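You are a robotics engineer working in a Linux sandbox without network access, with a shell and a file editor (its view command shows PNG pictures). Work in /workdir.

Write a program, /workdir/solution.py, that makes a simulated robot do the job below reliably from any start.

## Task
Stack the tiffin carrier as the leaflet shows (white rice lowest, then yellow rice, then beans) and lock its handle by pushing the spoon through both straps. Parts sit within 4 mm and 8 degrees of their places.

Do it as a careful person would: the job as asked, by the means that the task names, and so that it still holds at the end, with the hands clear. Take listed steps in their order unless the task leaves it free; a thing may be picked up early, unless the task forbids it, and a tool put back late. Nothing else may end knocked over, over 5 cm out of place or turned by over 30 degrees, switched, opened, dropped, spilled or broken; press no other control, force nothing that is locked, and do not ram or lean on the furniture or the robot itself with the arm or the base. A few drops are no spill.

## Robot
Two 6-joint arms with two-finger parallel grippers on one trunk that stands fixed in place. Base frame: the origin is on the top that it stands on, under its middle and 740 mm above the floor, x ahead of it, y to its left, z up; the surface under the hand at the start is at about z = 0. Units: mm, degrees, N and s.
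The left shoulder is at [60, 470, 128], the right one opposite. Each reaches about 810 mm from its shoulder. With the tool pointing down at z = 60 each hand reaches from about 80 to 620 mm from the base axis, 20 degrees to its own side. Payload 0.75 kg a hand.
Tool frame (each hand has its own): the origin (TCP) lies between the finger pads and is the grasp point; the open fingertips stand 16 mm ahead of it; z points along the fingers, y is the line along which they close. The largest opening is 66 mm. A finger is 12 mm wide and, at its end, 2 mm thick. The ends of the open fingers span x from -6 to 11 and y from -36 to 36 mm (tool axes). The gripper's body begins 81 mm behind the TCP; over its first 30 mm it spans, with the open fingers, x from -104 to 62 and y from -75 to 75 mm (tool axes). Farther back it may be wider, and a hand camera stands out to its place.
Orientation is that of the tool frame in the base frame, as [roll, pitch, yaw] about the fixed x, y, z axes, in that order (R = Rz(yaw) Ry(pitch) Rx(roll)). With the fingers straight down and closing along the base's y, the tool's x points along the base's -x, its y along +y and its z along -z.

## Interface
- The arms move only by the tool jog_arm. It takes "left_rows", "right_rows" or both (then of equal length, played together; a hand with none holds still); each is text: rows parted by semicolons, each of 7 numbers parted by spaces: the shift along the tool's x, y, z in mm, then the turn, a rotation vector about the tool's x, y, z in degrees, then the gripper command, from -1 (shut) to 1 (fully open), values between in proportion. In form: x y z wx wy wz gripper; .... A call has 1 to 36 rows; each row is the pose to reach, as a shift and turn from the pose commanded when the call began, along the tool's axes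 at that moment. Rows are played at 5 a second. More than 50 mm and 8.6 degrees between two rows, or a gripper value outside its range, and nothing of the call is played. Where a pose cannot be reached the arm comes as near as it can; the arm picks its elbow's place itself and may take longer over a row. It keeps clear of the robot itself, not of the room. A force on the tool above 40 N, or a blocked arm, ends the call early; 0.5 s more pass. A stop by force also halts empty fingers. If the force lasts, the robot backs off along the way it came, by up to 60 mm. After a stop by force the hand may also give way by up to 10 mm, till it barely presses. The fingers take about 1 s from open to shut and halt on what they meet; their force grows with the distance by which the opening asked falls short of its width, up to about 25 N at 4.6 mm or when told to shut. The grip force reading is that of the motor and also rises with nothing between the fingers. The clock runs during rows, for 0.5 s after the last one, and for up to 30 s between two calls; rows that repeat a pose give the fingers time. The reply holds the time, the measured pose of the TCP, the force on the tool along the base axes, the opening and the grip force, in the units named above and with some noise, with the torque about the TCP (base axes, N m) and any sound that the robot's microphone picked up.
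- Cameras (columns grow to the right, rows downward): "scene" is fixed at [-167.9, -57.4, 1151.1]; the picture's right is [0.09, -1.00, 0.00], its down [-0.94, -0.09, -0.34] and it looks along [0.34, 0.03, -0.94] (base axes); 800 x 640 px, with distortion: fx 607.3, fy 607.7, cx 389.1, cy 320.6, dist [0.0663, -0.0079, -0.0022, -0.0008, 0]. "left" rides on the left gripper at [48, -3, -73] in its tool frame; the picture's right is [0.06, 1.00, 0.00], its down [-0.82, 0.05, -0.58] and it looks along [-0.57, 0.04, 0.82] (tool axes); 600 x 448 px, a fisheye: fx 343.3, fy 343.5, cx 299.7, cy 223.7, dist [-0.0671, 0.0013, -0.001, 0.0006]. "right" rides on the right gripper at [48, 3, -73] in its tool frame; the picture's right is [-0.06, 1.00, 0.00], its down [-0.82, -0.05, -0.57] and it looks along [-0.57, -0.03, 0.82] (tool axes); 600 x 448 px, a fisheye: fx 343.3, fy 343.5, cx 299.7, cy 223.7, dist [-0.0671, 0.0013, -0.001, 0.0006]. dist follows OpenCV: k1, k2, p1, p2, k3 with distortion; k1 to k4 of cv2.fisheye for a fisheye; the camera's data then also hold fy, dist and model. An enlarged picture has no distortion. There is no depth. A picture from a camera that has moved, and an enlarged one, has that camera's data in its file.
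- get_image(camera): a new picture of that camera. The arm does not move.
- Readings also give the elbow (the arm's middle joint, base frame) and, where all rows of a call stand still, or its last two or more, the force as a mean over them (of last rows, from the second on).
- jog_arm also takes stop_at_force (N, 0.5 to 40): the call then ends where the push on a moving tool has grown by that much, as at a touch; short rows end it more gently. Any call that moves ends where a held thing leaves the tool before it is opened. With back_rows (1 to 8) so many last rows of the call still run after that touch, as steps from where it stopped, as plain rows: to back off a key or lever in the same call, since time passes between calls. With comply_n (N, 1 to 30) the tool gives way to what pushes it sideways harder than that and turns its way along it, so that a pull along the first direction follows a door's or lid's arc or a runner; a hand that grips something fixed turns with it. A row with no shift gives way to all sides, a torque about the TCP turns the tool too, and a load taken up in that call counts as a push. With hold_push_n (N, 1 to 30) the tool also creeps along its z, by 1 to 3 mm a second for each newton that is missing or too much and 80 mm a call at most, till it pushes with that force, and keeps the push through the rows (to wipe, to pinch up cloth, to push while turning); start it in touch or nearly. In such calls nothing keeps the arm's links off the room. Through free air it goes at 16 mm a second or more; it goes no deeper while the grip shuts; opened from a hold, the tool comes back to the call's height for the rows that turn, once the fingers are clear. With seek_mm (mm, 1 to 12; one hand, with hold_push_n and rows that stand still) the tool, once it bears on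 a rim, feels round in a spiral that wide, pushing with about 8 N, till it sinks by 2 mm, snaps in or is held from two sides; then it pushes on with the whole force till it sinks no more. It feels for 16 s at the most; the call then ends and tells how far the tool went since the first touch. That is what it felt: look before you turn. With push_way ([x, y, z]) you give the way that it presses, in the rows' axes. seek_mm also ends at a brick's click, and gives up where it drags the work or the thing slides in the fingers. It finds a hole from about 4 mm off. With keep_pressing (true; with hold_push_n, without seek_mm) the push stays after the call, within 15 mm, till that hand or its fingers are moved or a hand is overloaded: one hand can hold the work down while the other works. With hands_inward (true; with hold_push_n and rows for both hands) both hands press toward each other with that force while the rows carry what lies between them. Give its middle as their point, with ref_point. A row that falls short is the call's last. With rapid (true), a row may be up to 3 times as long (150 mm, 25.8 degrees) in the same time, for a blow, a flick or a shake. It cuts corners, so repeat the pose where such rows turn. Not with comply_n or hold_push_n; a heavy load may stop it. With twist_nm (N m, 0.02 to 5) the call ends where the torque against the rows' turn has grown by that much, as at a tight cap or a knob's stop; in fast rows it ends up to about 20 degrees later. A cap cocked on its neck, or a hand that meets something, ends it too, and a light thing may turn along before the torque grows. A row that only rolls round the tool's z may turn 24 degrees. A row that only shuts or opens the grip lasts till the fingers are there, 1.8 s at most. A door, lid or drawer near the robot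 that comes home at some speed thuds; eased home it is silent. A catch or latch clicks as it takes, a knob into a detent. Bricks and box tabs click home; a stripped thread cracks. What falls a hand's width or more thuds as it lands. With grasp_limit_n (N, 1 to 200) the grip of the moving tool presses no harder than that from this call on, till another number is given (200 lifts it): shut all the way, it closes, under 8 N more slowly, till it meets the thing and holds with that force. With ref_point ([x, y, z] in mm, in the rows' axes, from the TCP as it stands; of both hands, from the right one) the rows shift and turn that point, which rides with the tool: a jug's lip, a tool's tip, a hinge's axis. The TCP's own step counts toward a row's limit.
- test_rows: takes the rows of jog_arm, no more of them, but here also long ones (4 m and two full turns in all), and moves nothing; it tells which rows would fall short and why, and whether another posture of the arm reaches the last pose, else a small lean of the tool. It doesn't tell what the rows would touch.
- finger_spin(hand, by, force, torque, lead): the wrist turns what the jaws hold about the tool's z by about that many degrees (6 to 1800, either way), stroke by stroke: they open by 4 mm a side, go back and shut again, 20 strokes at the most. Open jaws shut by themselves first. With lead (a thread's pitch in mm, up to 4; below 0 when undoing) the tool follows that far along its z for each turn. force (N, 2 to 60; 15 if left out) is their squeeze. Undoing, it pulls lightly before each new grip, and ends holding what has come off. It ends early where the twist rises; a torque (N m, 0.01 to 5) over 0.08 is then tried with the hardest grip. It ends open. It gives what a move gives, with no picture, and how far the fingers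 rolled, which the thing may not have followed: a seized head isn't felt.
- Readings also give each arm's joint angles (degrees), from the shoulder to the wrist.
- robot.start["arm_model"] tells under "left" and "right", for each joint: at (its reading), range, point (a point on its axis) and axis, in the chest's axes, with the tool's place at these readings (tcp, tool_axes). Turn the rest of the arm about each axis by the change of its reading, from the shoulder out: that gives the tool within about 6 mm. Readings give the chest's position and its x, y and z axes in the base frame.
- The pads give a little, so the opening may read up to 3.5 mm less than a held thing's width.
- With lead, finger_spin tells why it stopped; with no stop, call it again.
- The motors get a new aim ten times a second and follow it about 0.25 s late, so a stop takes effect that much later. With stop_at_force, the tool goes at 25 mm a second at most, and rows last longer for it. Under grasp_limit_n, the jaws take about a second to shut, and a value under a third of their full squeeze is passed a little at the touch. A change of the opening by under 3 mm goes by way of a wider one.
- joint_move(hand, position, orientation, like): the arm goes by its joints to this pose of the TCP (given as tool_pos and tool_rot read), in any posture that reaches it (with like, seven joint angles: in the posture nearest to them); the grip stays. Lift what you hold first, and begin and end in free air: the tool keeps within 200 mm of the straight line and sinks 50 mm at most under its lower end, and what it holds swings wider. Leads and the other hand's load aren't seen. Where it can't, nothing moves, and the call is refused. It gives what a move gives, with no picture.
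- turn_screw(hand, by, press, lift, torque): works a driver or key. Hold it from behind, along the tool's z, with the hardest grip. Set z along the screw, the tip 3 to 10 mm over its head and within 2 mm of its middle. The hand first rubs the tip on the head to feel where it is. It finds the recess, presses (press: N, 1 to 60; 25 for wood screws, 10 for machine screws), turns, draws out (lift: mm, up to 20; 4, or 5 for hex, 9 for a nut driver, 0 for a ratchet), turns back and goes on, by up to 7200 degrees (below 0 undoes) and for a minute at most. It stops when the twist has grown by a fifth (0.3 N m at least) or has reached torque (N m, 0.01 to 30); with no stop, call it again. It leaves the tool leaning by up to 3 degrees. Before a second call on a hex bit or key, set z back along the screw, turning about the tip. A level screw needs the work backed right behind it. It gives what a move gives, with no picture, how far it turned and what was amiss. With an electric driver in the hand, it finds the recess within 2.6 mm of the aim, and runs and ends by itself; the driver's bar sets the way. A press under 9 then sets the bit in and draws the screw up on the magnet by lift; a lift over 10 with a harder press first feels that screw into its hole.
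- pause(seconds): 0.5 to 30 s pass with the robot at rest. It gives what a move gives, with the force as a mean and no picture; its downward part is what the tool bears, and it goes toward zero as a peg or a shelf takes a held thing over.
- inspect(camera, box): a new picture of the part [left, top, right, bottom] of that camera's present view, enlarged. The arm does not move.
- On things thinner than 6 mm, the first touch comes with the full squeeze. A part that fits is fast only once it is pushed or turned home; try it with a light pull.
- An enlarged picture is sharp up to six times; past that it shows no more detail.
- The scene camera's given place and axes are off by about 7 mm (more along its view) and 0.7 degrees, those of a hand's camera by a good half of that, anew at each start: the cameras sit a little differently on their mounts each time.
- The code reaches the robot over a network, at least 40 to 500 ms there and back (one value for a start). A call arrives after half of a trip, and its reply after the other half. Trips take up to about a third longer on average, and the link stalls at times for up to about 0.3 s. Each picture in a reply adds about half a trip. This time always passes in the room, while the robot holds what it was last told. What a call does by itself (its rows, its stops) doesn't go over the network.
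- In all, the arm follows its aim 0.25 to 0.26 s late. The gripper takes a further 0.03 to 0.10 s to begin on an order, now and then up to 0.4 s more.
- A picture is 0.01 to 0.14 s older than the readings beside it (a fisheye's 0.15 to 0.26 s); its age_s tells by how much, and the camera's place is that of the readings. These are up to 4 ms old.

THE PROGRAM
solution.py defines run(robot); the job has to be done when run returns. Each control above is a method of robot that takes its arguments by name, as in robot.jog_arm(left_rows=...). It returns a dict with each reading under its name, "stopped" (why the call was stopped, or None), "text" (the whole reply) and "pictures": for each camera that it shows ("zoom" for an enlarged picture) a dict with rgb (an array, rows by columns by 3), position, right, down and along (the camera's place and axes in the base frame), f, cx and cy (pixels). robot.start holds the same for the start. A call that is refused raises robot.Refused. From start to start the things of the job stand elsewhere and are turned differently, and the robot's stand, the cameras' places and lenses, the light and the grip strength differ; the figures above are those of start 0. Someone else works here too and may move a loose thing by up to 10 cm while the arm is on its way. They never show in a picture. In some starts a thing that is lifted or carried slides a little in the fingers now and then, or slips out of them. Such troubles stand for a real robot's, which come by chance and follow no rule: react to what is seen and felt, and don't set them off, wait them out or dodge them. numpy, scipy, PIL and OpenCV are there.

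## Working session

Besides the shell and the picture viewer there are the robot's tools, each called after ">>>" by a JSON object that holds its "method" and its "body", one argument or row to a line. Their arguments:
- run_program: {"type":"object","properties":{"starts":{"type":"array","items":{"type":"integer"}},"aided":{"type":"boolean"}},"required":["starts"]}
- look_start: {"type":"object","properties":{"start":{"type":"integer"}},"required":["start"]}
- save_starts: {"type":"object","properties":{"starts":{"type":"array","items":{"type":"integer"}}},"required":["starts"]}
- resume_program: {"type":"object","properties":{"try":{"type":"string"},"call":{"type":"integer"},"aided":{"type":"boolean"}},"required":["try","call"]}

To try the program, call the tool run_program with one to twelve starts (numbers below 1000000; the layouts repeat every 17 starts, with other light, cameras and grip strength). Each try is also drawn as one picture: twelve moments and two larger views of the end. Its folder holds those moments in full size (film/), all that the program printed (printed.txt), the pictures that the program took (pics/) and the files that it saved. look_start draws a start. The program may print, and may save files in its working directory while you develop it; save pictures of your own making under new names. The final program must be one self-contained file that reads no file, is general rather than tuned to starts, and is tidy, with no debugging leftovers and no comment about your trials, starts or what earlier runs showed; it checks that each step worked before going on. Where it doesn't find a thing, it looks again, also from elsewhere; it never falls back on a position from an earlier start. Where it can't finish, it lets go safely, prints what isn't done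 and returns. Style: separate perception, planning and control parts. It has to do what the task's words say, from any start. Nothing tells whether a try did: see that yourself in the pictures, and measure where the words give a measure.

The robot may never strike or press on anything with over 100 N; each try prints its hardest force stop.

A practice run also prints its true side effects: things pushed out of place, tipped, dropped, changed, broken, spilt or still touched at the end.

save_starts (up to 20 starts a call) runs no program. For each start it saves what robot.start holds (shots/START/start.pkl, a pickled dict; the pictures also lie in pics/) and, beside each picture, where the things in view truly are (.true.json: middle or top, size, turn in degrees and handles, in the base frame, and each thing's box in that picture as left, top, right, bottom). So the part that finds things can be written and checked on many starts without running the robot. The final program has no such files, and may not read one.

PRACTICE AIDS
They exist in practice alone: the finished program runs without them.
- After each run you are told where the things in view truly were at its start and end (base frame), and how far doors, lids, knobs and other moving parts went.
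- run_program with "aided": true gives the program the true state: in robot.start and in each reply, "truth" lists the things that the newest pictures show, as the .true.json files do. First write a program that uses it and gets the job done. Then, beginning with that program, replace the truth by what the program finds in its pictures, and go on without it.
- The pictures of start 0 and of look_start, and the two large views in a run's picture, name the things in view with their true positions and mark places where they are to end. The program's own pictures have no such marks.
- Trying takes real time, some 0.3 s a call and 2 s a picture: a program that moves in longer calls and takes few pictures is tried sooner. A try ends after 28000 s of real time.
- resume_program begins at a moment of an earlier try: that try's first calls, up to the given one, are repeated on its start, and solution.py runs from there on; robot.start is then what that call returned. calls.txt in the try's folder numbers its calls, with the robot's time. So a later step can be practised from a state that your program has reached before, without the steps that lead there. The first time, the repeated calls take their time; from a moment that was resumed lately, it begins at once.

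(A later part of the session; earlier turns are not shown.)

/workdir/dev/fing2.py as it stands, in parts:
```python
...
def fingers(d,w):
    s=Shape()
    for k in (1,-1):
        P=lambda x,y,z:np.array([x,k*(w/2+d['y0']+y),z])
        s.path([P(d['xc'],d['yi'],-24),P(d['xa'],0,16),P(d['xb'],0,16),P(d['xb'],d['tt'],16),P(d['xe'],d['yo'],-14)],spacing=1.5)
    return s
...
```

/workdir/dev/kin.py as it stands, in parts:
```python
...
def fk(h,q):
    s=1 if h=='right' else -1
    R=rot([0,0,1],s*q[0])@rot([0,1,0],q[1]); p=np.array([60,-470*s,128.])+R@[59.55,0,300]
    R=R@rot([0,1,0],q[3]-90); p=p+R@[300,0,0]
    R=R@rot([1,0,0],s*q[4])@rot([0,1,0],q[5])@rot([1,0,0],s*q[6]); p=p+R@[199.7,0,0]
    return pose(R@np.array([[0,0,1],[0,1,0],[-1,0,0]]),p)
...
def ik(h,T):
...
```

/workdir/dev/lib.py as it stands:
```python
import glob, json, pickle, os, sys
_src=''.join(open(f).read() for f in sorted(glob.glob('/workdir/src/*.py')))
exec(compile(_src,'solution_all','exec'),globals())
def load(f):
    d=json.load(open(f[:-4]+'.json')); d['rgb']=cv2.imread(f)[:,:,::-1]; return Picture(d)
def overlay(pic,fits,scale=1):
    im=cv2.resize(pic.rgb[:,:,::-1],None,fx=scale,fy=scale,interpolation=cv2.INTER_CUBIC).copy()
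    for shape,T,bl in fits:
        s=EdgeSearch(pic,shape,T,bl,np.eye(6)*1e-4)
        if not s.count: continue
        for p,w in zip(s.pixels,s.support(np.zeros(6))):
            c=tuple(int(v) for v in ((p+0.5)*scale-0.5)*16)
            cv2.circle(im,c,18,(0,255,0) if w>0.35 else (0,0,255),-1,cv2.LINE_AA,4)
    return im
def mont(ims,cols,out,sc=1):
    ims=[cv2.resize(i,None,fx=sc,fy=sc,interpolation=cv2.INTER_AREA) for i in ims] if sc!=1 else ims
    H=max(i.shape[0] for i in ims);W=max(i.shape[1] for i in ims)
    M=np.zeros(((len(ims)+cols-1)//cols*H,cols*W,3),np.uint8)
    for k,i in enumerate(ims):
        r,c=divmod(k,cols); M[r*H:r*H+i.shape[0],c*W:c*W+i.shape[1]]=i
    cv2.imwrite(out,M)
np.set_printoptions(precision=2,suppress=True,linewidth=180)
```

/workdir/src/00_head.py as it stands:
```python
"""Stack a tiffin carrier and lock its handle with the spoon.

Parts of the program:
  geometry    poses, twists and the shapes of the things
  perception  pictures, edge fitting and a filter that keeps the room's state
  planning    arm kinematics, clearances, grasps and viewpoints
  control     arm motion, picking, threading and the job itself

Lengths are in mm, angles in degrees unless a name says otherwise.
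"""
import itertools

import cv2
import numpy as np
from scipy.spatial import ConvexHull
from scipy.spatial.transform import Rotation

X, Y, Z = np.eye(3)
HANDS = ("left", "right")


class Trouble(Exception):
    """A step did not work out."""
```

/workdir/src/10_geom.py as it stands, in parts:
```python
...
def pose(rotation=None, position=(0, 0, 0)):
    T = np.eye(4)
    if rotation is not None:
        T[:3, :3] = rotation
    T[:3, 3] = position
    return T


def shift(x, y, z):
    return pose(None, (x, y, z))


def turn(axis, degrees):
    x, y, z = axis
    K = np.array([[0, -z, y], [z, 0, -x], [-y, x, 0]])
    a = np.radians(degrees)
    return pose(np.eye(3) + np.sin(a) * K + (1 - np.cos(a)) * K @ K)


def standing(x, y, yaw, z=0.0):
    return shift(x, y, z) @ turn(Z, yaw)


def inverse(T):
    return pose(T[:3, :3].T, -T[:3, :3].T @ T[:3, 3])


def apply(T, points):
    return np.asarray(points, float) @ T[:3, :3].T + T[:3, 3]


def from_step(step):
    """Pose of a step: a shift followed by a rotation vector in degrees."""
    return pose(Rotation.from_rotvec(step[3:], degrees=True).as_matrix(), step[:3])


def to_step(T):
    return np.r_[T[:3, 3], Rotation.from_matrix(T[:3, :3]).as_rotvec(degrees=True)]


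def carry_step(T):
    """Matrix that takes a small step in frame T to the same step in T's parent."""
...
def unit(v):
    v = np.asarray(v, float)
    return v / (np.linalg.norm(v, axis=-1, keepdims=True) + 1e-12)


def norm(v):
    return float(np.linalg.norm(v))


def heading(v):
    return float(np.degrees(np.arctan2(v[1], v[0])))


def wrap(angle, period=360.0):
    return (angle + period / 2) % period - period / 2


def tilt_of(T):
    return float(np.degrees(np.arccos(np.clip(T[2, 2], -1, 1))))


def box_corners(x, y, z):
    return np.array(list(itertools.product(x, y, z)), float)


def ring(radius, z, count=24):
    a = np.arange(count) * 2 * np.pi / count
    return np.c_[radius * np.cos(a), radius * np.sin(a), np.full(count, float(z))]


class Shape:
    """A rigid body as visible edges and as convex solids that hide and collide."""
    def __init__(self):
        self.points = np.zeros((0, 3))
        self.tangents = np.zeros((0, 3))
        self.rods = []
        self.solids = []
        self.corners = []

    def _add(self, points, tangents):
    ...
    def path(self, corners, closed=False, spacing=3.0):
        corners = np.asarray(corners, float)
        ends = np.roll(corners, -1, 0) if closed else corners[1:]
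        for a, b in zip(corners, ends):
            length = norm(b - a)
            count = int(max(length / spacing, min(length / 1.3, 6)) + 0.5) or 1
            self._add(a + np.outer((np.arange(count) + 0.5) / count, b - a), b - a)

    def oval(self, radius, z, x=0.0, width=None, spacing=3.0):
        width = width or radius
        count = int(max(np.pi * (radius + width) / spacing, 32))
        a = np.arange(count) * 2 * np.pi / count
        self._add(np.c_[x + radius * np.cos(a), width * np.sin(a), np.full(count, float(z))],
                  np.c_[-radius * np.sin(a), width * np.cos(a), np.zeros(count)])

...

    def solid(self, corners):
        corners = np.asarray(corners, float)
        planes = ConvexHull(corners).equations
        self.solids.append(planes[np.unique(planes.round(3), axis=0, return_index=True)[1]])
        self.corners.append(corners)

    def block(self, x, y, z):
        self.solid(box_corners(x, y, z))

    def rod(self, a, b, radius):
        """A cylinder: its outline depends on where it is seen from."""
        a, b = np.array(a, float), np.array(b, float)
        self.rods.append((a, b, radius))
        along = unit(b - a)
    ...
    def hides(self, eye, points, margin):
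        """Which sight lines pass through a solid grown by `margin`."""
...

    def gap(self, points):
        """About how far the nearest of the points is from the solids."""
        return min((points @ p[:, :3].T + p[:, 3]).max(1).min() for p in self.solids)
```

View /workdir/start0/pics/000_scene.png

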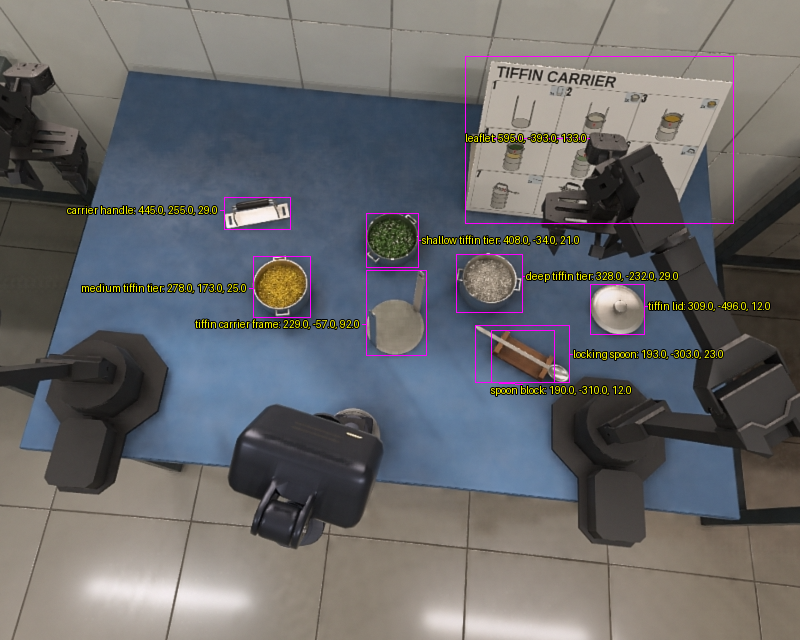

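```bash
cd /workdir; cat > dev/layouts.py <<'E'
import json,glob,pickle
import numpy as np
L={}
for s in range(17):
    t={}
    for f in glob.glob(f'/workdir/shots/{s}/pics/*.true.json'):
        d=json.load(open(f))
        for o in (d if isinstance(d,list) else d.get('things',d)):
            t[o['name']]=o
    L[s]=t
if __name__=='__main__':
    print(json.dumps(L[0],indent=0)[:1500])
    for s,t in L.items():
        print(s,' | '.join(f"{n[:14]} {o.get('centre',o.get('middle'))[0]:.0f},{o.get('centre',o.get('middle'))[1]:.0f},{o.get('yaw',0):.0f}" for n,o in sorted(t.items())))
E
python3 dev/layouts.py; ls runs/009_start0 runs/009_start0/pics | head -30; cat start0/pics/000_left.json
```

```text
{
"tiffin carrier frame": {
"name": "tiffin carrier frame",
"centre": [
229.0,
-57.0,
92.0
],
"size": [
116.0,
116.0,
185.0
],
"yaw": -44.0,
"tilt": 0,
"foot_top_z": [
0.0,
185.0
],
"box": [
-44,
-5,
42,
112
]
},
"deep tiffin tier": {
"name": "deep tiffin tier",
"centre": [
328.0,
-232.0,
29.0
],
"size": [
124.0,
104.0,
58.0
],
"yaw": -95.0,
"tilt": 0,
"foot_top_z": [
0.0,
58.0
],
"box": [
-52,
85,
-16,
156
]
},
"medium tiffin tier": {
"name": "medium tiffin tier",
"centre": [
278.0,
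173.0,
25.0
],
"size": [
124.0,
104.0,
50.0
],
"yaw": 11.0,
"tilt": 0,
"foot_top_z": [
0.0,
50.0
],
"box": [
26,
-4,
134,
123
]
},
"shallow tiffin tier": {
"name": "shallow tiffin tier",
"centre": [
408.0,
-34.0,
21.0
],
"size": [
124.0,
104.0,
42.0
],
"yaw": 143.0,
"tilt": 0,
"foot_top_z": [
0.0,
42.0
],
"box": [
-19,
113,
37,
191
]
},
"tiffin lid": {
"name": "tiffin lid",
"centre": [
309.0,
-496.0,
12.0
],
"size": [
106.0,
106.0,
24.0
],
"yaw": 117.0,
"tilt": 0,
"foot_top_z": [
0.0,
24.0
]
},
"carrier handle": {
"name": "carrier handle",
"centre": [
445.0,
255.0,
29.0
],
"size": [
132.0,
34.0,
58.0
],
"yaw": 108.0,
"tilt": 0,
"foot_top_z": [
0.0,
58.0
]
},
"locking spoon": {
"name": "locking spoon",
"centre": [
193.0,
-303.0,
23.0
],
"size": [
199.0,
29.0,
7.0
],
"yaw": -116.0,
"tilt": 0,
"foot_top_z": [
19.0,
26.0
]
},
"spoon block": {
"name": "spoon block",
"centre": [
190.0,
-310.0,
12.0
],
"size": [
110.0,
50.0,
24.0
],
"yaw": -116.0,
"tilt": 0,
"foot_top_z": [
0.0,
24.0
]
},
"leaflet": {
"
0 carrier handle 445,255,108 | deep tiffin ti 328,-232,-95 | leaflet 595,-393,-91 | locking spoon 193,-303,-116 | medium tiffin  278,173,11 | shallow tiffin 408,-34,143 | spoon block 190,-310,-116 | tiffin carrier 229,-57,-44 | tiffin lid 309,-496,117
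1 carrier handle 516,306,-31 | deep tiffin ti 245,15,-180 | leaflet 625,-238,-97 | locking spoon 159,-272,-70 | medium tiffin  380,474,61 | shallow tiffin 115,199,-57 | spoon block 161,-278,-70 | tiffin carrier 419,81,178 | tiffin lid 322,-211,-52
2 carrier handle 242,312,141 | deep tiffin ti 159,-52,80 | leaflet 528,-236,-95 | locking spoon 64,-258,-93 | medium tiffin  266,472,-158 | shallow tiffin 203,165,22 | spoon block 63,-265,-93 | tiffin carrier 393,138,102 | tiffin lid 307,-100,0
3 carrier handle 595,72,-25 | deep tiffin ti 227,-84,153 | leaflet 604,-248,-93 | locking spoon 256,-310,-120 | medium tiffin  484,261,31 | shallow tiffin 240,141,124 | spoon block 252,-316,-120 | tiffin carrier 406,-13,15 | tiffin lid 401,-355,-90
4 carrier handle 484,159,95 | deep tiffin ti 200,-96,-98 | leaflet 658,-228,-91 | locking spoon 264,-348,-77 | medium tiffin  468,377,64 | shallow tiffin 279,286,131 | spoon block 265,-355,-77 | tiffin carrier 359,40,166 | tiffin lid 374,-184,-178
5 carrier handle 365,248,14 | deep tiffin ti 206,-128,95 | leaflet 579,-233,-92 | locking spoon 287,-357,-109 | medium tiffin  379,419,-61 | shallow tiffin 74,232,60 | spoon block 284,-364,-109 | tiffin carrier 252,69,-59 | tiffin lid 358,-119,59
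6 carrier handle 269,169,94 | deep tiffin ti 207,-183,-92 | leaflet 657,-263,-90 | locking spoon 231,-397,-114 | medium tiffin  275,377,-149 | shallow tiffin 231,-21,-53 | spoon block 228,-403,-114 | tiffin carrier 407,138,169 | tiffin lid 434,-372,156
7 carrier handle 472,198,109 | deep tiffin ti 222,-17,-172 | leaflet 604,-165,-92 | locking spoon 228,-349,-69 | medium tiffin  271,416,64 | shallow tiffin 152,202,-117 | spoon block 231,-356,-69 | tiffin carrier 377,42,-91 | tiffin lid 391,-123,-59
8 carrier handle 253,303,15 | deep tiffin ti 387,-53,-152 | leaflet 612,-202,-90 | locking spoon 142,-152,-98 | medium tiffin  360,470,172 | shallow tiffin 469,120,29 | spoon block 141,-159,-98 | tiffin carrier 276,141,-77 | tiffin lid 312,-250,-137
9 carrier handle 261,111,19 | deep tiffin ti 168,-12,167 | leaflet 651,-204,-90 | locking spoon 295,-271,-97 | medium tiffin  272,491,175 | shallow tiffin 328,330,-101 | spoon block 294,-278,-97 | tiffin carrier 425,-102,160 | tiffin lid 415,-344,19
10 carrier handle 340,279,-39 | deep tiffin ti 194,-116,-2 | leaflet 555,-321,-86 | locking spoon 298,-323,-89 | medium tiffin  252,409,-175 | shallow tiffin 523,15,146 | spoon block 298,-330,-89 | tiffin carrier 211,66,106 | tiffin lid 350,-115,-8
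11 carrier handle 464,347,-83 | deep tiffin ti 292,29,-171 | leaflet 620,-247,-100 | locking spoon 132,-142,-117 | medium tiffin  406,522,-177 | shallow tiffin 230,338,-91 | tiffin carrier 335,186,13 | tiffin lid 355,-178,-58
12 carrier handle 348,103,6 | deep tiffin ti 497,144,101 | leaflet 647,-182,-94 | locking spoon 284,-215,-113 | medium tiffin  502,346,90 | shallow tiffin 310,241,-155 | spoon block 281,-222,-113 | tiffin carrier 180,-15,-11 | tiffin lid 421,-85,173
13 carrier handle 405,291,126 | deep tiffin ti 170,-124,-43 | leaflet 584,-310,-88 | locking spoon 239,-398,-109 | medium tiffin  236,342,85 | shallow tiffin 282,112,86 | spoon block 237,-405,-109 | tiffin carrier 499,26,-84 | tiffin lid 381,-358,-48
14 carrier handle 432,122,-178 | deep tiffin ti 152,-121,12 | leaflet 563,-216,-92 | locking spoon 183,-333,-69 | medium tiffin  224,399,-159 | shallow tiffin 131,236,103 | spoon block 185,-340,-69 | tiffin carrier 270,76,2 | tiffin lid 315,-336,-93
15 carrier handle 323,339,19 | deep tiffin ti 244,-63,84 | leaflet 492,-119,-94 | locking spoon 118,-296,-124 | medium tiffin  95,312,-172 | shallow tiffin 263,172,-90 | spoon block 114,-302,-124 | tiffin carrier 97,143,43 | tiffin lid 269,-341,14
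16 carrier handle 159,166,32 | deep tiffin ti 412,-397,-16 | leaflet 655,-271,-90 | locking spoon 286,-196,-96 | medium tiffin  323,440,71 | shallow tiffin 223,-6,104 | spoon block 286,-203,-96 | tiffin carrier 401,-5,-112 | tiffin lid 401,-191,16
runs/009_start0:
calls.txt
film
film.png
log.pkl
pics
printed.txt
solution.py

runs/009_start0/pics:
000_left.json
000_left.png
000_right.json
000_right.png
000_scene.json
000_scene.png
001_scene.json
001_scene.png
007_left.json
007_left.png
008_zoom.json
008_zoom.png
014_left.json
014_left.png
015_zoom.json
015_zoom.png
021_left.json
021_left.png
022_zoom.json
022_zoom.png
{"position": [253.9, 468.6, 394.0], "right": [-0.0587, 0.9983, -0.0002], "down": [0.8267, 0.0487, 0.5605], "along": [0.5595, 0.0328, -0.8282], "f": 343.3, "cx": 299.7, "cy": 223.7, "fy": 343.5, "dist": [-0.0671, 0.0013, -0.001, 0.0006], "model": "fisheye", "age_s": 0.224}
```

```bash
cd /workdir; python3 - <<'E'
import re
s=open('src/10_geom.py').read()
old=s[s.index("    def solid(self, corners):"):s.index("    def block(self")]
new='''    def solid(self, corners):
        hull = ConvexHull(np.asarray(corners, float))
        planes = hull.equations
        self.solids.append(planes[np.unique(planes.round(3), axis=0, return_index=True)[1]])
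        skin = [self.skin]
        for face in hull.points[hull.simplices]:
            for a, b in zip(face, np.roll(face, 1, 0)):
                skin.append(np.linspace(a, b, int(norm(b - a) / 12) + 2))
        skin = np.concatenate(skin)
        self.skin = skin[np.unique((skin / 6).round(), axis=0, return_index=True)[1]]
        self.low, self.high = np.minimum(self.low, hull.min_bound), np.maximum(self.high, hull.max_bound)

'''
s=s.replace(old,new)
s=s.replace('''        self.corners = []
''','''        self.skin = np.zeros((0, 3))
        self.low, self.high = np.full(3, np.inf), np.full(3, -np.inf)
''')
old=s[s.index("    def gap(self, points):"):]
new='''    def gap(self, points):
        """About how far the nearest of the points is from the solids, up to FAR."""
        points = points[((points > self.low - FAR) & (points < self.high + FAR)).all(1)]
        if not len(points):
            return FAR
        return min([FAR] + [(points @ p[:, :3].T + p[:, 3]).max(1).min() for p in self.solids])


def clearance(bodies, others):
    """Least distance, up to FAR, between two lists of (shape, pose)."""
    least = FAR
    for (a, A), (b, B) in itertools.product(bodies, others):
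        between = inverse(A) @ B
        apart = norm(apply(between, b.low + b.high) + between[:3, 3] - a.low - a.high) / 2
        if apart < (norm(a.high - a.low) + norm(b.high - b.low)) / 2 + least:
            least = min(least, a.gap(apply(between, b.skin)), b.gap(apply(inverse(between), a.skin)))
    return least


'''
s=s.replace(old,new)
open('src/10_geom.py','w').write(s)
h=open('src/00_head.py').read()
h=h.replace('HANDS = ("left", "right")\n','HANDS = ("left", "right")\nFAR = 45.0\n').replace('import itertools\n','import functools\nimport itertools\n')
open('src/00_head.py','w').write(h)
E
cat > src/20_things.py <<'E'
# ----------------------------------------------------------------------------
# Geometry: the things and the robot
# ----------------------------------------------------------------------------

STRAP_TOP = 185.0
STRAP_IN, STRAP_OUT = 55.0, 57.5
HOLE_LOW, HOLE_HIGH = 168.0, 174.0
LOOP_DROP = 16.9      # underside of a tier's loops, below its rim
PLATE_END = 66.0
ROLLER_Z = 50.3
SPOON_TIP, SPOON_BOWL = -99.5, 79.0
SPOON_HOME = 13.0     # the spoon's middle, from the carrier's axis toward its bowl
FINGERTIP = np.array([2.5, 0.0, 16.0])


def frame_shape():
    s = Shape()
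    s.oval(57.7, 0)
    s.oval(57.7, 3)
    s.solid(np.r_[ring(57.7, 0), ring(57.7, 3)])
    half = [(9, 3), (9, 177), (5, STRAP_TOP)]
    outline = half + [(-y, z) for y, z in half[::-1]]
    hole = [(5.6, HOLE_LOW), (5.6, HOLE_HIGH), (-5.6, HOLE_HIGH), (-5.6, HOLE_LOW)]
    for k in (1, -1):
        x = (k * STRAP_IN, k * STRAP_OUT)
        for cut in (outline, hole):
            s.cut([(x[0], y, z) for y, z in cut], (x[1] - x[0]) * X)
        s.block(x, (-9, 9), (0, HOLE_LOW))
        s.block(x, (5.6, 9), (HOLE_LOW - 1, 177))
        s.block(x, (-9, -5.6), (HOLE_LOW - 1, 177))
        s.solid(np.r_[box_corners(x, (-9, 9), (HOLE_HIGH, 177)), box_corners(x, (-5, 5), (STRAP_TOP,))])
    return s


def tier_shape(height):
    s = Shape()
    s.oval(52, height)
    s.oval(50.3, height)
    s.oval(51.9, 4)
    s.rod((0, 0, 4), (0, 0, height), 51.9)
    s.solid(np.r_[ring(49, 0), ring(49, 4)])
    z = (height - LOOP_DROP, height - 8.1)
    for k in (1, -1):
        for x, y in ((62, 12.7), (59.7, 10.4)):
            root = np.sqrt(52 ** 2 - y ** 2)
            for level in z:
                s.path([(k * root, y, level), (k * x, y, level), (k * x, -y, level), (k * root, -y, level)])
            for side in (y, -y):
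                s.path([(k * x, side, z[0]), (k * x, side, z[1])])
        s.block((k * 59.7, k * 62), (-12.7, 12.7), z)
        for m in (1, -1):
            s.block((k * 49, k * 62), (m * 10.4, m * 12.7), z)
    return s


def lid_shape():
    s = Shape()
    for radius, z in ((53, 4.4), (53, 6.3), (11.8, 15.1), (11.8, 24)):
        s.oval(radius, z)
    s.rod((0, 0, 15.1), (0, 0, 24), 11.8)
    s.solid(np.r_[ring(53, 4.4), ring(53, 6.3), ring(12, 12)])
    return s


def handle_shape():
    s = Shape()
    s.cut([(PLATE_END, 17, 0), (PLATE_END, -17, 0), (-PLATE_END, -17, 0), (-PLATE_END, 17, 0)], 3 * Z)
    s.block((-53.5, 53.5), (-17, 17), (0, 3))
    s.rod((-30, 0, ROLLER_Z), (30, 0, ROLLER_Z), 7.7)
    for k in (1, -1):
        s.cut([(k * 53.5, 10.2, 0), (k * 59, 10.2, 0), (k * 59, -10.2, 0), (k * 53.5, -10.2, 0)], 3 * Z)
        s.block((k * 59, k * PLATE_END), (-17, 17), (0, 3))
        for m in (1, -1):
            s.block((k * 50, k * PLATE_END), (m * 10.2, m * 17), (0, 3))
            s.rod((k * 44, m * 14, 3), (k * 44, m * 14, 30.2), 1.6)
            s.rod((k * 44, m * 14, 30.2), (k * 39.6, m * 1.8, ROLLER_Z), 1.6)
    return s


def spoon_shape():
    s = Shape()
    half = [(58, 4), (SPOON_TIP + 8.5, 4), (SPOON_TIP, 1.7)]
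    top = np.array([(x, y, 0) for x, y in half + [(x, -y) for x, y in half[::-1]]], float)
    s.path(top)
    s.path(top - 2 * Z)
    s.solid(np.r_[top, top - 2 * Z])
    s.oval(20.7, 0, x=SPOON_BOWL, width=14.25)
    s.solid(np.r_[ring(1, 0, 16) * (20.5, 14, 1), ring(1, -6, 8) * (6, 4, 1)] + SPOON_BOWL * X)
    return s


def boxes(*spans):
    s = Shape()
    for span in spans:
        s.block(*span)
    return s


def leaflet_shape():
    s = Shape()
    s.solid(np.r_[box_corners((-210, 210), (-100, 100), (0,)), box_corners((-210, 210), (-20, 100), (268,))])
    return s


@functools.lru_cache(maxsize=None)
def finger_shape(opening):
    s = Shape()
    for k in (1, -1):
        def at(*corners):
            return np.array([(x, k * (opening / 2 + 0.3 + y), z) for x, y, z in corners])

        s.path(at((-16.8, 4, -24), (-2.5, 0, 16), (7.6, 0, 16), (7.6, 1.5, 16), (13.9, 14.6, -14)), spacing=1.5)
        s.solid(at((-2.5, 0, 16), (7.6, 0, 16), (-2.5, 1.5, 16), (7.6, 1.5, 16),
                   (-16.8, 4, -24), (16, 4, -24), (-14, 18, -24), (16, 18, -24)))
        s.solid(at(*box_corners((-16.8, 16), (4, 18), (-24,)), *box_corners((-25, 28), (5, 26), (-38, -52)),
                   *box_corners((-19, 19), (5, 26), (-70,))))
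    return s


FRAME = frame_shape()
BLOCK = boxes(((-55, 55), (-25, 25), (0, 12)), ((-51.5, -41.5), (-25, 25), (12, 24)),
              ((43.5, 53.5), (-25, 25), (12, 24)))
LEAFLET = leaflet_shape()
PALM = boxes(((-20, 22), (-76, 76), (-98, -67)), ((-32, 32), (-45, 45), (-112, -81)),
             ((-104, -30), (-23, 23), (-137, -95)), ((30, 63), (-16, 16), (-112, -70)),
             ((-34, 32), (-32, 32), (-225, -97)))
FOREARM = boxes(((0, 300), (-36, 36), (-36, 36)))
UPPER_ARM = boxes(((-30, 30), (-50, 50), (40, 260)), ((-30, 95), (-55, 55), (260, 335)))
STAND = boxes(((-60, 55), (-55, 55), (0, 95)), ((-120, 35), (-45, 45), (95, 600)),
              ((-50, 168), (362, 578), (0, 35)), ((-50, 168), (-578, -362), (0, 35)),
              ((-10, 130), (400, 540), (35, 160)), ((-10, 130), (-540, -400), (35, 160)))


def grasp(point, yaw, lean=0.0, roll=0.0):
    """Tool pose with the fingertips at `point`: camera toward `yaw`, fingers leaning that way."""
    return (shift(*point) @ turn(Z, yaw) @ turn(X, roll) @ turn(Y, -lean)
            @ pose(np.diag([-1.0, 1.0, -1.0])) @ shift(*-FINGERTIP))


class Part:
    """One loose part: its shape, its height in the stack and the ways to hold it.

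    `grasps` are (cost, tool pose in the part's frame); `width` is what the jaws
    meet and `opening` how wide they come to it. `entry` is the height of its
    origin at which it begins to thread over the straps.
    """

    def __init__(self, name, shape, seat, entry, width, opening, grasps, rest=np.eye(4)):
        self.name, self.shape, self.seat, self.entry, self.rest = name, shape, seat, entry, rest
        self.width, self.opening, self.grasps = width, opening, grasps


def tier_part(name, height, seat):
    grasps = []
    for angle, side, lean in itertools.product(range(0, 360, 6), (90, -90), range(-40, 41, 8)):
        off_square = abs(wrap(angle - 90, 180))
        if off_square <= 60:
            point = apply(turn(Z, angle), (51.1, 0, height - 12 + abs(lean) / 20))
            grasps.append(((lean / 25) ** 2 + (off_square / 60) ** 2, grasp(point, angle + side, lean)))
    return Part(name, tier_shape(height), seat, STRAP_TOP + LOOP_DROP - height, 2.0, 22, grasps)


def lid_part():
    grasps = [((lean / 25) ** 2, grasp((0, 0, 16.5), yaw, lean) @ shift(0, 0, abs(lean) / 10))
              for yaw in range(0, 360, 12) for lean in range(0, 41, 8)]
    return Part("lid", lid_shape(), 140.6, STRAP_TOP - 4.4, 23.6, 44, grasps)


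def handle_part():
    grasps = [((lean / 25) ** 2 + (roll / 20) ** 2, grasp((0, 0, ROLLER_Z), yaw, lean, roll) @ shift(0, 0, 9))
              for yaw in (0, 180) for lean in range(-32, 33, 8) for roll in range(-40, 41, 8)]
    return Part("handle", handle_shape(), HOLE_LOW - 3, STRAP_TOP, 15.4, 38, grasps)


def spoon_part():
    grasps = [((lean / 30) ** 2 + (yaw == 0), grasp((SPOON_BOWL, 0, -1), yaw, lean) @ shift(0, 0, 4))
              for yaw in (0, 180) for lean in range(-40, 41, 8)]
    return Part("spoon", spoon_shape(), HOLE_LOW + 2, None, 28.5, 48, grasps, shift(0, 0, 4.8) @ turn(Y, -1.6))


TIERS = [tier_part("white rice", 58, 3), tier_part("yellow rice", 50, 57), tier_part("beans", 42, 103)]
LID, HANDLE, SPOON = lid_part(), handle_part(), spoon_part()
PARTS = TIERS + [LID, HANDLE, SPOON]
SHAPES = {"frame": FRAME, "block": BLOCK, "leaflet": LEAFLET, **{part.name: part.shape for part in PARTS}}


E
cat > src/25_kin.py <<'E'
# ----------------------------------------------------------------------------
# Geometry: the arms
# ----------------------------------------------------------------------------

SHOULDERS = {"left": np.array([60.0, 470.0, 128.0]), "right": np.array([60.0, -470.0, 128.0])}
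ELBOW = np.array([59.55, 0.0, 300.0])
FOREARM_LENGTH, HAND_LENGTH = 300.0, 199.7
JOINT_AXES = (Z, Y, Y, X, Y, X)
FLANGE = shift(HAND_LENGTH, 0, 0) @ pose([[0, 0, 1], [0, 1, 0], [-1, 0, 0]])
JOINT_LOW = np.array([-165, -80, -64, -110, 12, -162])
JOINT_HIGH = np.array([165, 66, 78, 110, 120, 162])


def joint_frames(hand, q):
    T, frames = shift(*SHOULDERS[hand]), []
    for index, (axis, angle) in enumerate(zip(JOINT_AXES, q)):
        if index in (2, 3):
            T = T @ shift(*(ELBOW if index == 2 else FOREARM_LENGTH * X))
        T = T @ turn(axis, angle)
        frames.append(T)
    return frames


def tool_pose(hand, q):
    return joint_frames(hand, q)[-1] @ FLANGE


def joint_steps(hand, q):
    """Columns: the step of the tool, in the base frame, for one degree of each joint."""
    return np.array([carry_step(T)[:, 3:] @ axis for T, axis in zip(joint_frames(hand, q), JOINT_AXES)]).T


def joints(hand, T):
    """Joint angles for a tool pose; out of reach, the elbow comes out straight."""
    wrist = T[:3, 3] - HAND_LENGTH * T[:3, 2] - SHOULDERS[hand]
    upper, crook = norm(ELBOW), np.arctan2(ELBOW[0], ELBOW[2])
    bend = np.arccos(np.clip((wrist @ wrist - upper ** 2 - FOREARM_LENGTH ** 2) / (2 * upper * FOREARM_LENGTH), -1, 1))
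    lift = (np.arctan2(np.hypot(*wrist[:2]), wrist[2]) - crook
            - np.arctan2(FOREARM_LENGTH * np.sin(bend), upper + FOREARM_LENGTH * np.cos(bend)))
    q = [heading(wrist), np.degrees(lift), np.degrees(bend + crook) - 90]
    R = (turn(Z, q[0]) @ turn(Y, q[1] + q[2]))[:3, :3].T @ T[:3, :3] @ FLANGE[:3, :3].T
    return np.r_[q, np.degrees([np.arctan2(R[1, 0], -R[2, 0]), np.arccos(np.clip(R[0, 0], -1, 1)),
                                np.arctan2(R[0, 1], R[0, 2])])]


def joint_margin(q):
    return float(np.minimum(q - JOINT_LOW, JOINT_HIGH - q).min())


def arm_bodies(hand, q, opening):
    """The fingers, palm, forearm and upper arm as (shape, pose)."""
    frames = joint_frames(hand, q)
    tool = frames[-1] @ FLANGE
    return [(finger_shape(round(opening)), tool), (PALM, tool), (FOREARM, frames[2]), (UPPER_ARM, frames[1])]


def other(hand):
    return HANDS[1 - HANDS.index(hand)]


E
cat > dev/t_kin.py <<'E'
from lib import *
import kin, time
r=np.random.default_rng(0)
for h in HANDS:
    for i in range(3):
        q=r.uniform(JOINT_LOW,JOINT_HIGH)*[.5,.5,1,1,1,1]; T=tool_pose(h,q)
        print(q,joints(h,T)-q,np.abs(kin.fk(h,kin.ik(h,T))-T).max())
t=time.time()
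for i in range(1000): joints(h,T)
print(time.time()-t)
for n,s in dict(SHAPES,palm=PALM,stand=STAND,fa=FOREARM,ua=UPPER_ARM).items(): print(n,len(s.skin),len(s.points),sum(map(len,s.solids)))
E
cd dev; time python3 t_kin.py
```

```text
[  22.6   -20.31  -58.18 -106.36   99.83  133.73] [-0.  0.  0.  0. -0.  0.] 1.1368683772161603e-13
[  17.59   13.25   13.19   95.72  100.11 -161.11] [ 0.  0.  0.  0.  0. -0.] 1.1368683772161603e-13
[ 58.97 -37.55  39.61 -71.36 105.22  13.43] [ 0.  0. -0.  0.  0.  0.] 2.220446049250313e-16
[-33.05  -9.14 -59.98 -82.66  84.43  47.69] [ 0.  0. -0. -0.  0. -0.] 1.1368683772161603e-13
[ 19.04 -11.99  77.6  105.78  86.04  48.75] [-0.  0. -0.  0.  0.  0.] 8.526512829121202e-14
[ 31.09 -11.61 -44.82  48.73  68.74 -61.48] [-0. -0.  0.  0. -0. -0.] 2.2737367544323206e-13
0.060736656188964844
frame 382 928 78
block 162 0 18
leaflet 497 0 6
white rice 660 525 88
yellow rice 622 525 88
beans 629 525 88
lid 280 286 76
handle 188 332 132
spoon 75 266 34
palm 520 0 30
stand 1637 0 36
fa 264 0 6
ua 405 0 12
real	0m1.004s
user	0m0.981s
sys	0m0.095s
```

```bash
cd /workdir; ls start0/pics shots/3/pics; python3 - <<'E'
import json
print(json.load(open('/workdir/runs/009_start0/pics/008_zoom.json')))
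E
head -c 1500 runs/009_start0/calls.txt
```

```text
shots/3/pics:
000_left.json
000_left.png
000_left.true.json
000_right.json
000_right.png
000_right.true.json
000_scene.json
000_scene.png
000_scene.true.json

start0/pics:
000_left.json
000_left.png
000_right.json
000_right.png
000_scene.json
000_scene.png
{'position': [377.0, 293.2, 194.3], 'right': [0.4328, 0.9015, -0.0021], 'down': [0.6656, -0.318, 0.6753], 'along': [0.608, -0.2937, -0.7376], 'f': 430.6, 'cx': 321.6, 'cy': 488.6, 'age_s': 0.213}
1 0.2 s get_image
2 1.3 s jog_arm
3 3.7 s jog_arm
4 5.0 s jog_arm
5 6.3 s pause
6 6.7 s get_image
7 7.0 s inspect
8 8.6 s jog_arm
9 11.1 s jog_arm
10 12.7 s jog_arm
11 13.9 s pause
12 14.2 s get_image
13 14.6 s inspect
14 16.3 s jog_arm
15 20.2 s jog_arm
16 21.8 s jog_arm
17 23.1 s pause
18 23.3 s get_image
19 23.7 s inspect
20 25.4 s jog_arm
21 27.2 s jog_arm
22 29.0 s jog_arm
23 30.3 s pause
24 30.5 s get_image
25 30.9 s inspect
26 32.9 s jog_arm
27 35.6 s jog_arm
28 37.0 s jog_arm
29 38.4 s pause
30 38.7 s get_image
31 39.1 s inspect
32 40.6 s jog_arm
33 43.4 s jog_arm
34 45.0 s jog_arm
35 46.3 s pause
36 46.6 s get_image
37 47.0 s inspect
38 48.8 s jog_arm
39 53.2 s jog_arm
40 54.2 s jog_arm
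41 55.7 s jog_arm
42 57.0 s pause
43 57.2 s get_image
44 57.6 s inspect
45 59.3 s jog_arm
46 63.5 s jog_arm
47 64.9 s jog_arm
48 66.1 s pause
49 66.4 s get_image
50 66.8 s inspect
51 68.3 s jog_arm
52 71.9 s jog_arm
53 73.3 s jog_arm
54 74.6 s pause
55 74.8 s get_image
56 75.2 s inspect
57 76.7 s jog_arm
58 80.1 s jog_arm
59 81.2 s jog_arm
60 83.3 s jog_arm
61 84.5 s jog_arm
62 85.8 s pause
63 86.0 s get_image
64 86.4 s inspect
65 87.7 s jog_arm
66 90.9 s jog_arm
67 92.5 s jog_arm
68 93.8 s pause
69 94.1 s get_image
70 94.5 s inspect
71 96.2 s jog_arm
72 100.8 s jog_arm
73 103.1 s jog_arm
74 104.4 s jog_arm
75 105.7 s pause
76 106.0 s get_image
77 106.4 s inspect
78 107.9 s jog_arm
79 109.9 s jog_arm
80 111.3 s jog_arm
81 112.6 s pause
82 112.8 s get_image
83 113.2 s inspect
84 114.8 
```

```bash
cd /workdir; python3 - <<'E'
s=open('src/20_things.py').read()
old=s[s.index("class Part:"):s.index("TIERS = [")]
new='''class Part:
    """One loose part: its shape, its height in the stack and the ways to hold it.

    `grips` are (cost, tool pose in the part's frame), and hold as well after any
    of the `turns`. `width` is what the jaws meet and `opening` how wide they
    come to it. At the height `entry` the part begins to thread over the straps.
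    """

    def __init__(self, name, shape, seat, entry, width, opening, grips, turns=(0, 180), rest=np.eye(4)):
        self.name, self.shape, self.seat, self.entry, self.rest = name, shape, seat, entry, rest
        self.width, self.opening, self.grips, self.turns = width, opening, grips, turns


def tier_part(name, height, seat):
    grips = []
    for angle, side, lean in itertools.product(range(30, 151, 6), (90, -90), range(-40, 41, 8)):
        point = apply(turn(Z, angle), (51.1, 0, height - 12 + abs(lean) / 20))
        grips.append(((lean / 25) ** 2 + ((angle - 90) / 60) ** 2, grasp(point, angle + side, lean)))
    return Part(name, tier_shape(height), seat, STRAP_TOP + LOOP_DROP - height, 2.0, 22, grips)


def lid_part():
    grips = [((lean / 25) ** 2, grasp((0, 0, 16), 0, lean) @ shift(0, 0, lean / 15)) for lean in range(0, 41, 8)]
    return Part("lid", lid_shape(), 140.6, STRAP_TOP - 4.4, 23.6, 44, grips, turns=range(0, 360, 15))


def handle_part():
    grips = [((lean / 25) ** 2 + (roll / 20) ** 2, grasp((0, 0, ROLLER_Z), 0, lean, roll) @ shift(0, 0, 9))
             for lean in range(-32, 33, 8) for roll in range(-40, 41, 8)]
    return Part("handle", handle_shape(), HOLE_LOW - 3, STRAP_TOP, 15.4, 38, grips)


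def spoon_part():
    grips = [((lean / 30) ** 2 + (yaw == 0), grasp((SPOON_BOWL, 0, -1), yaw, lean) @ shift(0, 0, 4))
             for yaw in (0, 180) for lean in range(-40, 41, 8)]
    return Part("spoon", spoon_shape(), HOLE_LOW + 2, None, 28.5, 48, grips, (0,), shift(0, 0, 4.8) @ turn(Y, -1.6))


'''
s=s.replace(old,new)
open('src/20_things.py','w').write(s)
E
cat > src/60_plan.py <<'E'
# ----------------------------------------------------------------------------
# Planning: grips, viewpoints and routes
# ----------------------------------------------------------------------------

APPROACH = 75.0       # from where a hand looks at a part to where it grips it
BACK_OFF = 24.0       # from a part that is let go to where the fingers are clear
LIFT = 35.0
FREE_GAP = 28.0       # kept from everything on a route
WORK_LIMIT = 690.0    # the table's far side


def room_for(bodies, obstacles):
    """Clearance of the bodies from the obstacles, the table and the far side."""
    least = clearance(bodies, obstacles)
    for shape, T in bodies[1:]:
        skin = apply(T, shape.skin)
        least = min(least, skin[:, 2].min(), WORK_LIMIT + FREE_GAP - skin[:, 0].max())
    return least


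def reach_cost(hand, tools):
    margin = min(joint_margin(joints(hand, T)) for T in tools)
    return np.inf if margin < 0 else 2 * max(1 - margin / 22, 0) ** 2


def room_cost(hand, tools, opening, obstacles):
    least = FAR
    for T in tools:
        least = min(least, room_for(arm_bodies(hand, joints(hand, T), opening), obstacles))
        if least < 6:
            return np.inf
    return 4 * max(1 - (least - 6) / 18, 0) ** 2


class Site:
    """A place where a part is taken or left, in one of its allowed turns.

    `way` lists the part's poses on its way in; the last is where it stands.
    """

    def __init__(self, way, back):
        self.way, self.back = way, back
        self.pose = way[-1]

    def tools(self, grip):
        away = shift(0, 0, -self.back)
        return [T @ grip for T in self.way[::-1]] + [self.pose @ grip @ away]


def table_sites(part, T):
    return [Site([shift(0, 0, LIFT) @ T @ turn(Z, a), T @ turn(Z, a)], APPROACH) for a in part.turns]


def carrier_way(part):
    """Poses of a part on its way into the carrier, in the frame's axes."""
    if part is SPOON:
        return [shift(x, 0, part.seat + 1) for x in np.linspace(PLATE_END - SPOON_TIP + 16, SPOON_HOME, 4)]
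    return [shift(0, 0, z) for z in np.linspace(STRAP_TOP + 18, part.seat, int((STRAP_TOP - part.seat) / 30) + 2)]


def carrier_sites(part, frame):
    turns = (0, 180) if part is SPOON else part.turns
    return [Site([frame @ turn(Z, a) @ T for T in carrier_way(part)], BACK_OFF) for a in turns]


class Transfer:
    """One hand takes a part at one site with a grip and leaves it at another."""

    def __init__(self, hand, grip, source, target, cost):
        self.hand, self.grip, self.source, self.target, self.cost = hand, grip, source, target, cost


class GripPlanner:
    """Finds the hand and grip for moving a part, by way of the table if need be."""

    def __init__(self, part, obstacles):
        self.part, self.obstacles = part, obstacles

    def _reachable(self, hand, grips, sites):
        """For each grip, the (cost, site) within the arm's reach."""
        found = [[(reach_cost(hand, site.tools(grip)), site) for site in sites] for _, grip in grips]
        return [[option for option in options if option[0] < np.inf] for options in found]

    def _best_site(self, hand, grip, options):
        best = (np.inf, None)
        for cost, site in sorted(options, key=lambda o: o[0]):
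            if cost < best[0]:
                cost += room_cost(hand, site.tools(grip), self.part.opening, self.obstacles)
                best = min(best, (cost, site), key=lambda o: o[0])
        return best

    def _ranked(self, hand, grips, site_lists, count):
        """The cheapest few (cost, grip, sites) that serve one site of each list."""
        reachable = zip(grips, *(self._reachable(hand, grips, sites) for sites in site_lists))
        hopes = [(cost + sum(min(o[0] for o in options) for options in ends), cost, grip, ends)
                 for (cost, grip), *ends in reachable if all(ends)]
        found = []
        for hope, cost, grip, ends in sorted(hopes, key=lambda h: h[0]):
            if len(found) >= count and hope >= found[count - 1][0]:
                break
            sites = []
            for options in ends[::-1]:
                if cost < np.inf:
                    extra, site = self._best_site(hand, grip, options)
                    cost, sites = cost + extra, [site] + sites
            if cost < np.inf:
                found = sorted(found + [(cost, grip, sites)], key=lambda f: f[0])
        return found[:count]

    def direct(self, sources, targets, choices=None):
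        """The best single transfer, or None."""
        choices = choices or {hand: self.part.grips for hand in HANDS}
        found = [Transfer(hand, grip, *sites, cost) for hand, grips in choices.items()
                 for cost, grip, sites in self._ranked(hand, grips, [sources, targets], 1)]
        return min(found, key=lambda t: t.cost, default=None)

    def relay(self, sources, targets):
        """The best transfer to a free spot from which a second one reaches the target."""
        first, second = ({hand: [(cost, grip) for cost, grip, _ in self._ranked(hand, self.part.grips, [sites], 8)]
                          for hand in HANDS} for sites in (sources, targets))
        period = 360 // len(self.part.turns)
        spots = []
        for x, y, yaw in itertools.product(range(120, 521, 50), range(-400, 401, 50), range(0, period, 30)):
            T = standing(x, y, yaw) @ self.part.rest
            sites = table_sites(self.part, T)
            hope = sum(min([cost + reach_cost(hand, [site.pose @ grip]) for hand in HANDS
                            for cost, grip in choices[hand][:3] for site in sites[::len(sites) // 8 + 1]], default=np.inf)
                       for choices in (first, second))
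            if hope < np.inf and clearance([(self.part.shape, T)], self.obstacles) > 35:
                spots.append((hope + norm(T[:3, 3] - targets[0].pose[:3, 3]) / 1000, sites))
        found = []
        for _, sites in sorted(spots, key=lambda s: s[0])[:25]:
            onward = self.direct(sites, targets, second)
            there = onward and self.direct(sources, sites, first)
            if there:
                there.cost = (there.cost + onward.cost) / 2
                found.append(there)
        return min(found, key=lambda t: t.cost, default=None)


def looking(eye, target, aim=40.0):
    """Tool pose whose camera at `eye` has the target `aim` degrees off the fingers."""
    sight = np.asarray(target, float) - eye
    lean = 90 - np.degrees(np.arcsin(-sight[2] / norm(sight))) - aim
    return pose(grasp(eye, heading(sight), lean)[:3, :3], eye) @ shift(-48, 0, 73)


def viewpoints(hand, target, distances, elevations):
    """Reachable (cost, tool pose, eye) round a target."""
    for distance, elevation, bearing in itertools.product(distances, elevations, range(0, 360, 12)):
        eye = target + distance * (turn(Z, bearing) @ turn(Y, -elevation))[:3, 0]
        T = looking(eye, target)
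        cost = reach_cost(hand, [T])
        if cost < np.inf:
            yield cost + distance / 150, T, eye


def hidden_share(eye, points, bodies):
    hidden = np.zeros(len(points), bool)
    for shape, T in bodies:
        back = inverse(T)
        hidden |= shape.hides(apply(back, eye), apply(back, points), 4.0)
    return hidden.mean()


def best_viewpoint(hand, options, points, blockers, obstacles):
    """The cheapest option that sees the points and keeps clear of the obstacles."""
    best = (np.inf, None)
    for cost, T, eye in sorted(options, key=lambda o: o[0]):
        if cost >= best[0]:
            break
        cost += 8 * hidden_share(eye, points, blockers)
        if cost < best[0] and room_for(arm_bodies(hand, joints(hand, T), 66), obstacles) > FREE_GAP + 8:
            best = (cost, T)
    if best[1] is None:
        raise Trouble(f"the {hand} hand finds no place to look from")
    return best[1]


def levelled(T):
    """The pose with its z turned upright by the shortest way."""
    axis = np.cross(T[:3, 2], Z)
    return pose(turn(unit(axis), tilt_of(T))[:3, :3] @ T[:3, :3], T[:3, 3])


class RoutePlanner:
    """Finds a free way for one arm. What it holds, as (shape, pose in the tool), stays level."""

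    def __init__(self, hand, opening, obstacles, held=None):
        self.hand, self.opening, self.obstacles, self.held = hand, opening, obstacles, held

    def between(self, a, b, share):
        """Joint angles so far along the leg from a to b."""
        q = a + (b - a) * share
        if self.held is None:
            return q
        load = self.held[1]

        def tilt(q):
            T = tool_pose(self.hand, q) @ load
            return to_step(inverse(levelled(T)) @ T)

        T = levelled(tool_pose(self.hand, q) @ load) @ from_step(tilt(a) * (1 - share) + tilt(b) * share)
        return joints(self.hand, T @ inverse(load))

    def _room(self, q):
        bodies = arm_bodies(self.hand, q, self.opening)
        if self.held:
            bodies.append((self.held[0], bodies[0][1] @ self.held[1]))
        return room_for(bodies, self.obstacles)

    def _shortfall(self, stops, worst):
        """By how much the legs miss the wanted clearance; it gives up past `worst`."""
        ends = [(tool_pose(self.hand, q)[:3, 3], self._room(q)) for q in (stops[0], stops[-1])]
        shortfall = 0.0
        for a, b in zip(stops, stops[1:]):
            count = int(np.abs((b - a) * [1, 1, 0.8, 0.5, 0.5, 0.3]).max() / 2.5) + 2
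            samples = np.array([a] + [self.between(a, b, t) for t in np.arange(1, count + 1) / count])
            if min(map(joint_margin, samples[1:])) < min(joint_margin(a), joint_margin(b), 0) - 4:
                return np.inf
            if np.abs(np.diff(samples, axis=0)).max() > 30:
                return np.inf
            for q in samples[1:]:
                place = tool_pose(self.hand, q)[:3, 3]
                wanted = min([FREE_GAP] + [room - 2 + norm(place - end) / 5 for end, room in ends])
                shortfall = max(shortfall, wanted - self._room(q))
                if shortfall >= worst:
                    return shortfall
        return shortfall

    def _detour(self, q, height, radius):
        """Reachable stops that rise to a height and draw the wrist in to a radius."""
        T = tool_pose(self.hand, q)
        wrist = (T[:3, 3] - HAND_LENGTH * T[:3, 2] - SHOULDERS[self.hand]) * [1, 1, 0]
        up, inward = max(height - T[2, 3], 0) * Z, -max(norm(wrist) - radius, 0) * unit(wrist)
        stops = [q]
        for move in (up, up + inward):
            stop = joints(self.hand, shift(*move) @ T)
            if joint_margin(stop) > 0 and norm(stop - stops[-1]) > 1:
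                stops.append(stop)
        return stops

    def route(self, start, goal):
        """Joint angles of the stops from start to goal."""
        best = (14.0, None)
        for height, radius in itertools.product((0, 150, 220, 290, 350), (700, 420, 330, 240)):
            stops = self._detour(start, height, radius) + self._detour(goal, height, radius)[::-1]
            shortfall = self._shortfall(stops, best[0])
            if shortfall < best[0]:
                best = (shortfall, stops)
                if shortfall < 0.5:
                    break
        if best[1] is None:
            raise Trouble(f"the {self.hand} arm finds no free way")
        return best[1]


E
cat > dev/truth.py <<'E'
from lib import *
from layouts import L
NAMES={'tiffin carrier frame':'frame','deep tiffin tier':'white rice','medium tiffin tier':'yellow rice','shallow tiffin tier':'beans','tiffin lid':'lid','carrier handle':'handle','locking spoon':'spoon','spoon block':'block','leaflet':'leaflet'}
def layout(s):
    P={}
    for n,o in L[s%17].items():
        c=o['centre']; P[NAMES[n]]=standing(c[0],c[1],o['yaw'],26 if n=='locking spoon' else 0)
    if 'block' not in P: P['block']=P['spoon']@shift(7,0,-26)
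    return P
E
cat > dev/t_plan.py <<'E'
from truth import *
import time
def home(h): return joints(h,grasp(SHOULDERS[h]*[1,1,0]+[220,0,300],0))
def desc(t,part):
    a=joints(t.hand,t.source.pose@t.grip); b=joints(t.hand,t.target.way[0]@t.grip)
    return f"{t.hand[0]} c{t.cost:.1f} tilt{180-tilt_of(t.grip):.0f} m{joint_margin(a):.0f}/{joint_margin(b):.0f}"
for s in map(int,sys.argv[1:]):
    P=layout(s); out=[]; t0=time.time()
    for part in PARTS:
        ob=[(SHAPES[n],T) for n,T in P.items() if n!=part.name and not (part is SPOON and n=='block')]+[(STAND,np.eye(4))]
        gp=GripPlanner(part,ob)
        src,tg=table_sites(part,P[part.name]),carrier_sites(part,P['frame'])
        t=gp.direct(src,tg); txt=part.name[:3]+':'+(desc(t,part) if t else '-')
        if t is None or t.cost>4:
            r=gp.relay(src,tg)
            txt+=' RELAY '+(desc(r,part)+str(r.target.pose[:2,3]) if r else 'NONE')
            if r:
                t=gp.direct(table_sites(part,r.target.pose),tg); txt+=' then '+desc(t,part)
        if t:
            try:
                rp=RoutePlanner(t.hand,part.width,ob+arm_bodies(other(t.hand),home(other(t.hand)),66),(part.shape,inverse(t.grip)))
                st=rp.route(joints(t.hand,t.source.way[0]@t.grip),joints(t.hand,t.target.way[0]@t.grip)); txt+=f' r{len(st)}'
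            except Trouble as e: txt+=' NOROUTE'
        P[part.name]=(t.target.pose if t else P['frame']@shift(0,0,part.seat))
        out.append(txt)
    print(s,f'{time.time()-t0:.0f}s',' | '.join(out),flush=True)
E
cd dev; (timeout 550 python3 t_plan.py 0 1 2 3 4 5 6 7 8 > /tmp/a.txt 2>&1 &  timeout 550 python3 t_plan.py 9 10 11 12 13 14 15 16 > /tmp/b.txt 2>&1; wait); cat /tmp/a.txt /tmp/b.txt
```

```text
0 41s whi:- RELAY NONE | yel:- RELAY NONE | bea:- RELAY NONE | lid:r c8.6 tilt24 m24/52 RELAY NONE NOROUTE | han:- RELAY NONE | spo:- RELAY NONE
1 20s whi:- RELAY NONE | yel:- RELAY NONE | bea:- RELAY NONE | lid:- RELAY NONE | han:- RELAY NONE | spo:- RELAY NONE
2 32s whi:- RELAY NONE | yel:- RELAY NONE | bea:l c10.4 tilt32 m36/6 RELAY NONE NOROUTE | lid:- RELAY NONE | han:- RELAY NONE | spo:- RELAY NONE
3 17s whi:- RELAY NONE | yel:- RELAY NONE | bea:- RELAY NONE | lid:- RELAY NONE | han:- RELAY NONE | spo:- RELAY NONE
4 20s whi:- RELAY NONE | yel:- RELAY NONE | bea:- RELAY NONE | lid:- RELAY NONE | han:- RELAY NONE | spo:- RELAY NONE
5 29s whi:- RELAY NONE | yel:- RELAY NONE | bea:l c11.1 tilt32 m2/47 RELAY NONE NOROUTE | lid:- RELAY NONE | han:- RELAY NONE | spo:- RELAY NONE
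6 19s whi:- RELAY NONE | yel:- RELAY NONE | bea:- RELAY NONE | lid:- RELAY NONE | han:- RELAY NONE | spo:- RELAY NONE
7 19s whi:- RELAY NONE | yel:- RELAY NONE | bea:- RELAY NONE | lid:- RELAY NONE | han:- RELAY NONE | spo:- RELAY NONE
8 33s whi:- RELAY NONE | yel:- RELAY l c11.8 tilt0 m43/50[120. 200.] then l c7.9 tilt8 m43/33 NOROUTE | bea:- RELAY NONE | lid:- RELAY NONE | han:l c7.7 tilt18 m30/36 RELAY NONE NOROUTE | spo:- RELAY NONE
9 20s whi:- RELAY NONE | yel:- RELAY NONE | bea:- RELAY NONE | lid:- RELAY NONE | han:- RELAY NONE | spo:- RELAY NONE
10 27s whi:- RELAY NONE | yel:- RELAY NONE | bea:- RELAY NONE | lid:- RELAY NONE | han:- RELAY NONE | spo:- RELAY NONE
11 43s whi:- RELAY NONE | yel:l c9.3 tilt0 m5/25 RELAY l c12.2 tilt8 m35/19[170. 150.] then l c7.6 tilt0 m43/25 NOROUTE | bea:- RELAY NONE | lid:- RELAY NONE | han:- RELAY NONE | spo:- RELAY NONE
12 29s whi:- RELAY NONE | yel:- RELAY NONE | bea:- RELAY NONE | lid:- RELAY NONE | han:- RELAY NONE | spo:- RELAY NONE
13 16s whi:- RELAY NONE | yel:- RELAY NONE | bea:- RELAY NONE | lid:- RELAY NONE | han:- RELAY NONE | spo:- RELAY NONE
14 33s whi:- RELAY NONE | yel:- RELAY NONE | bea:l c9.3 tilt24 m39/12 RELAY l c11.9 tilt16 m42/45[120. 150.] then l c8.5 tilt24 m40/42 NOROUTE | lid:- RELAY NONE | han:- RELAY NONE | spo:- RELAY NONE
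15 46s whi:- RELAY NONE | yel:- RELAY NONE | bea:- RELAY NONE | lid:- RELAY NONE | han:l c7.7 tilt8 m45/18 RELAY l c12.4 tilt18 m46/46[220. 250.] then l c8.2 tilt16 m21/14 NOROUTE | spo:- RELAY NONE
16 18s whi:- RELAY NONE | yel:- RELAY NONE | bea:- RELAY NONE | lid:- RELAY NONE | han:- RELAY NONE | spo:- RELAY NONE
```

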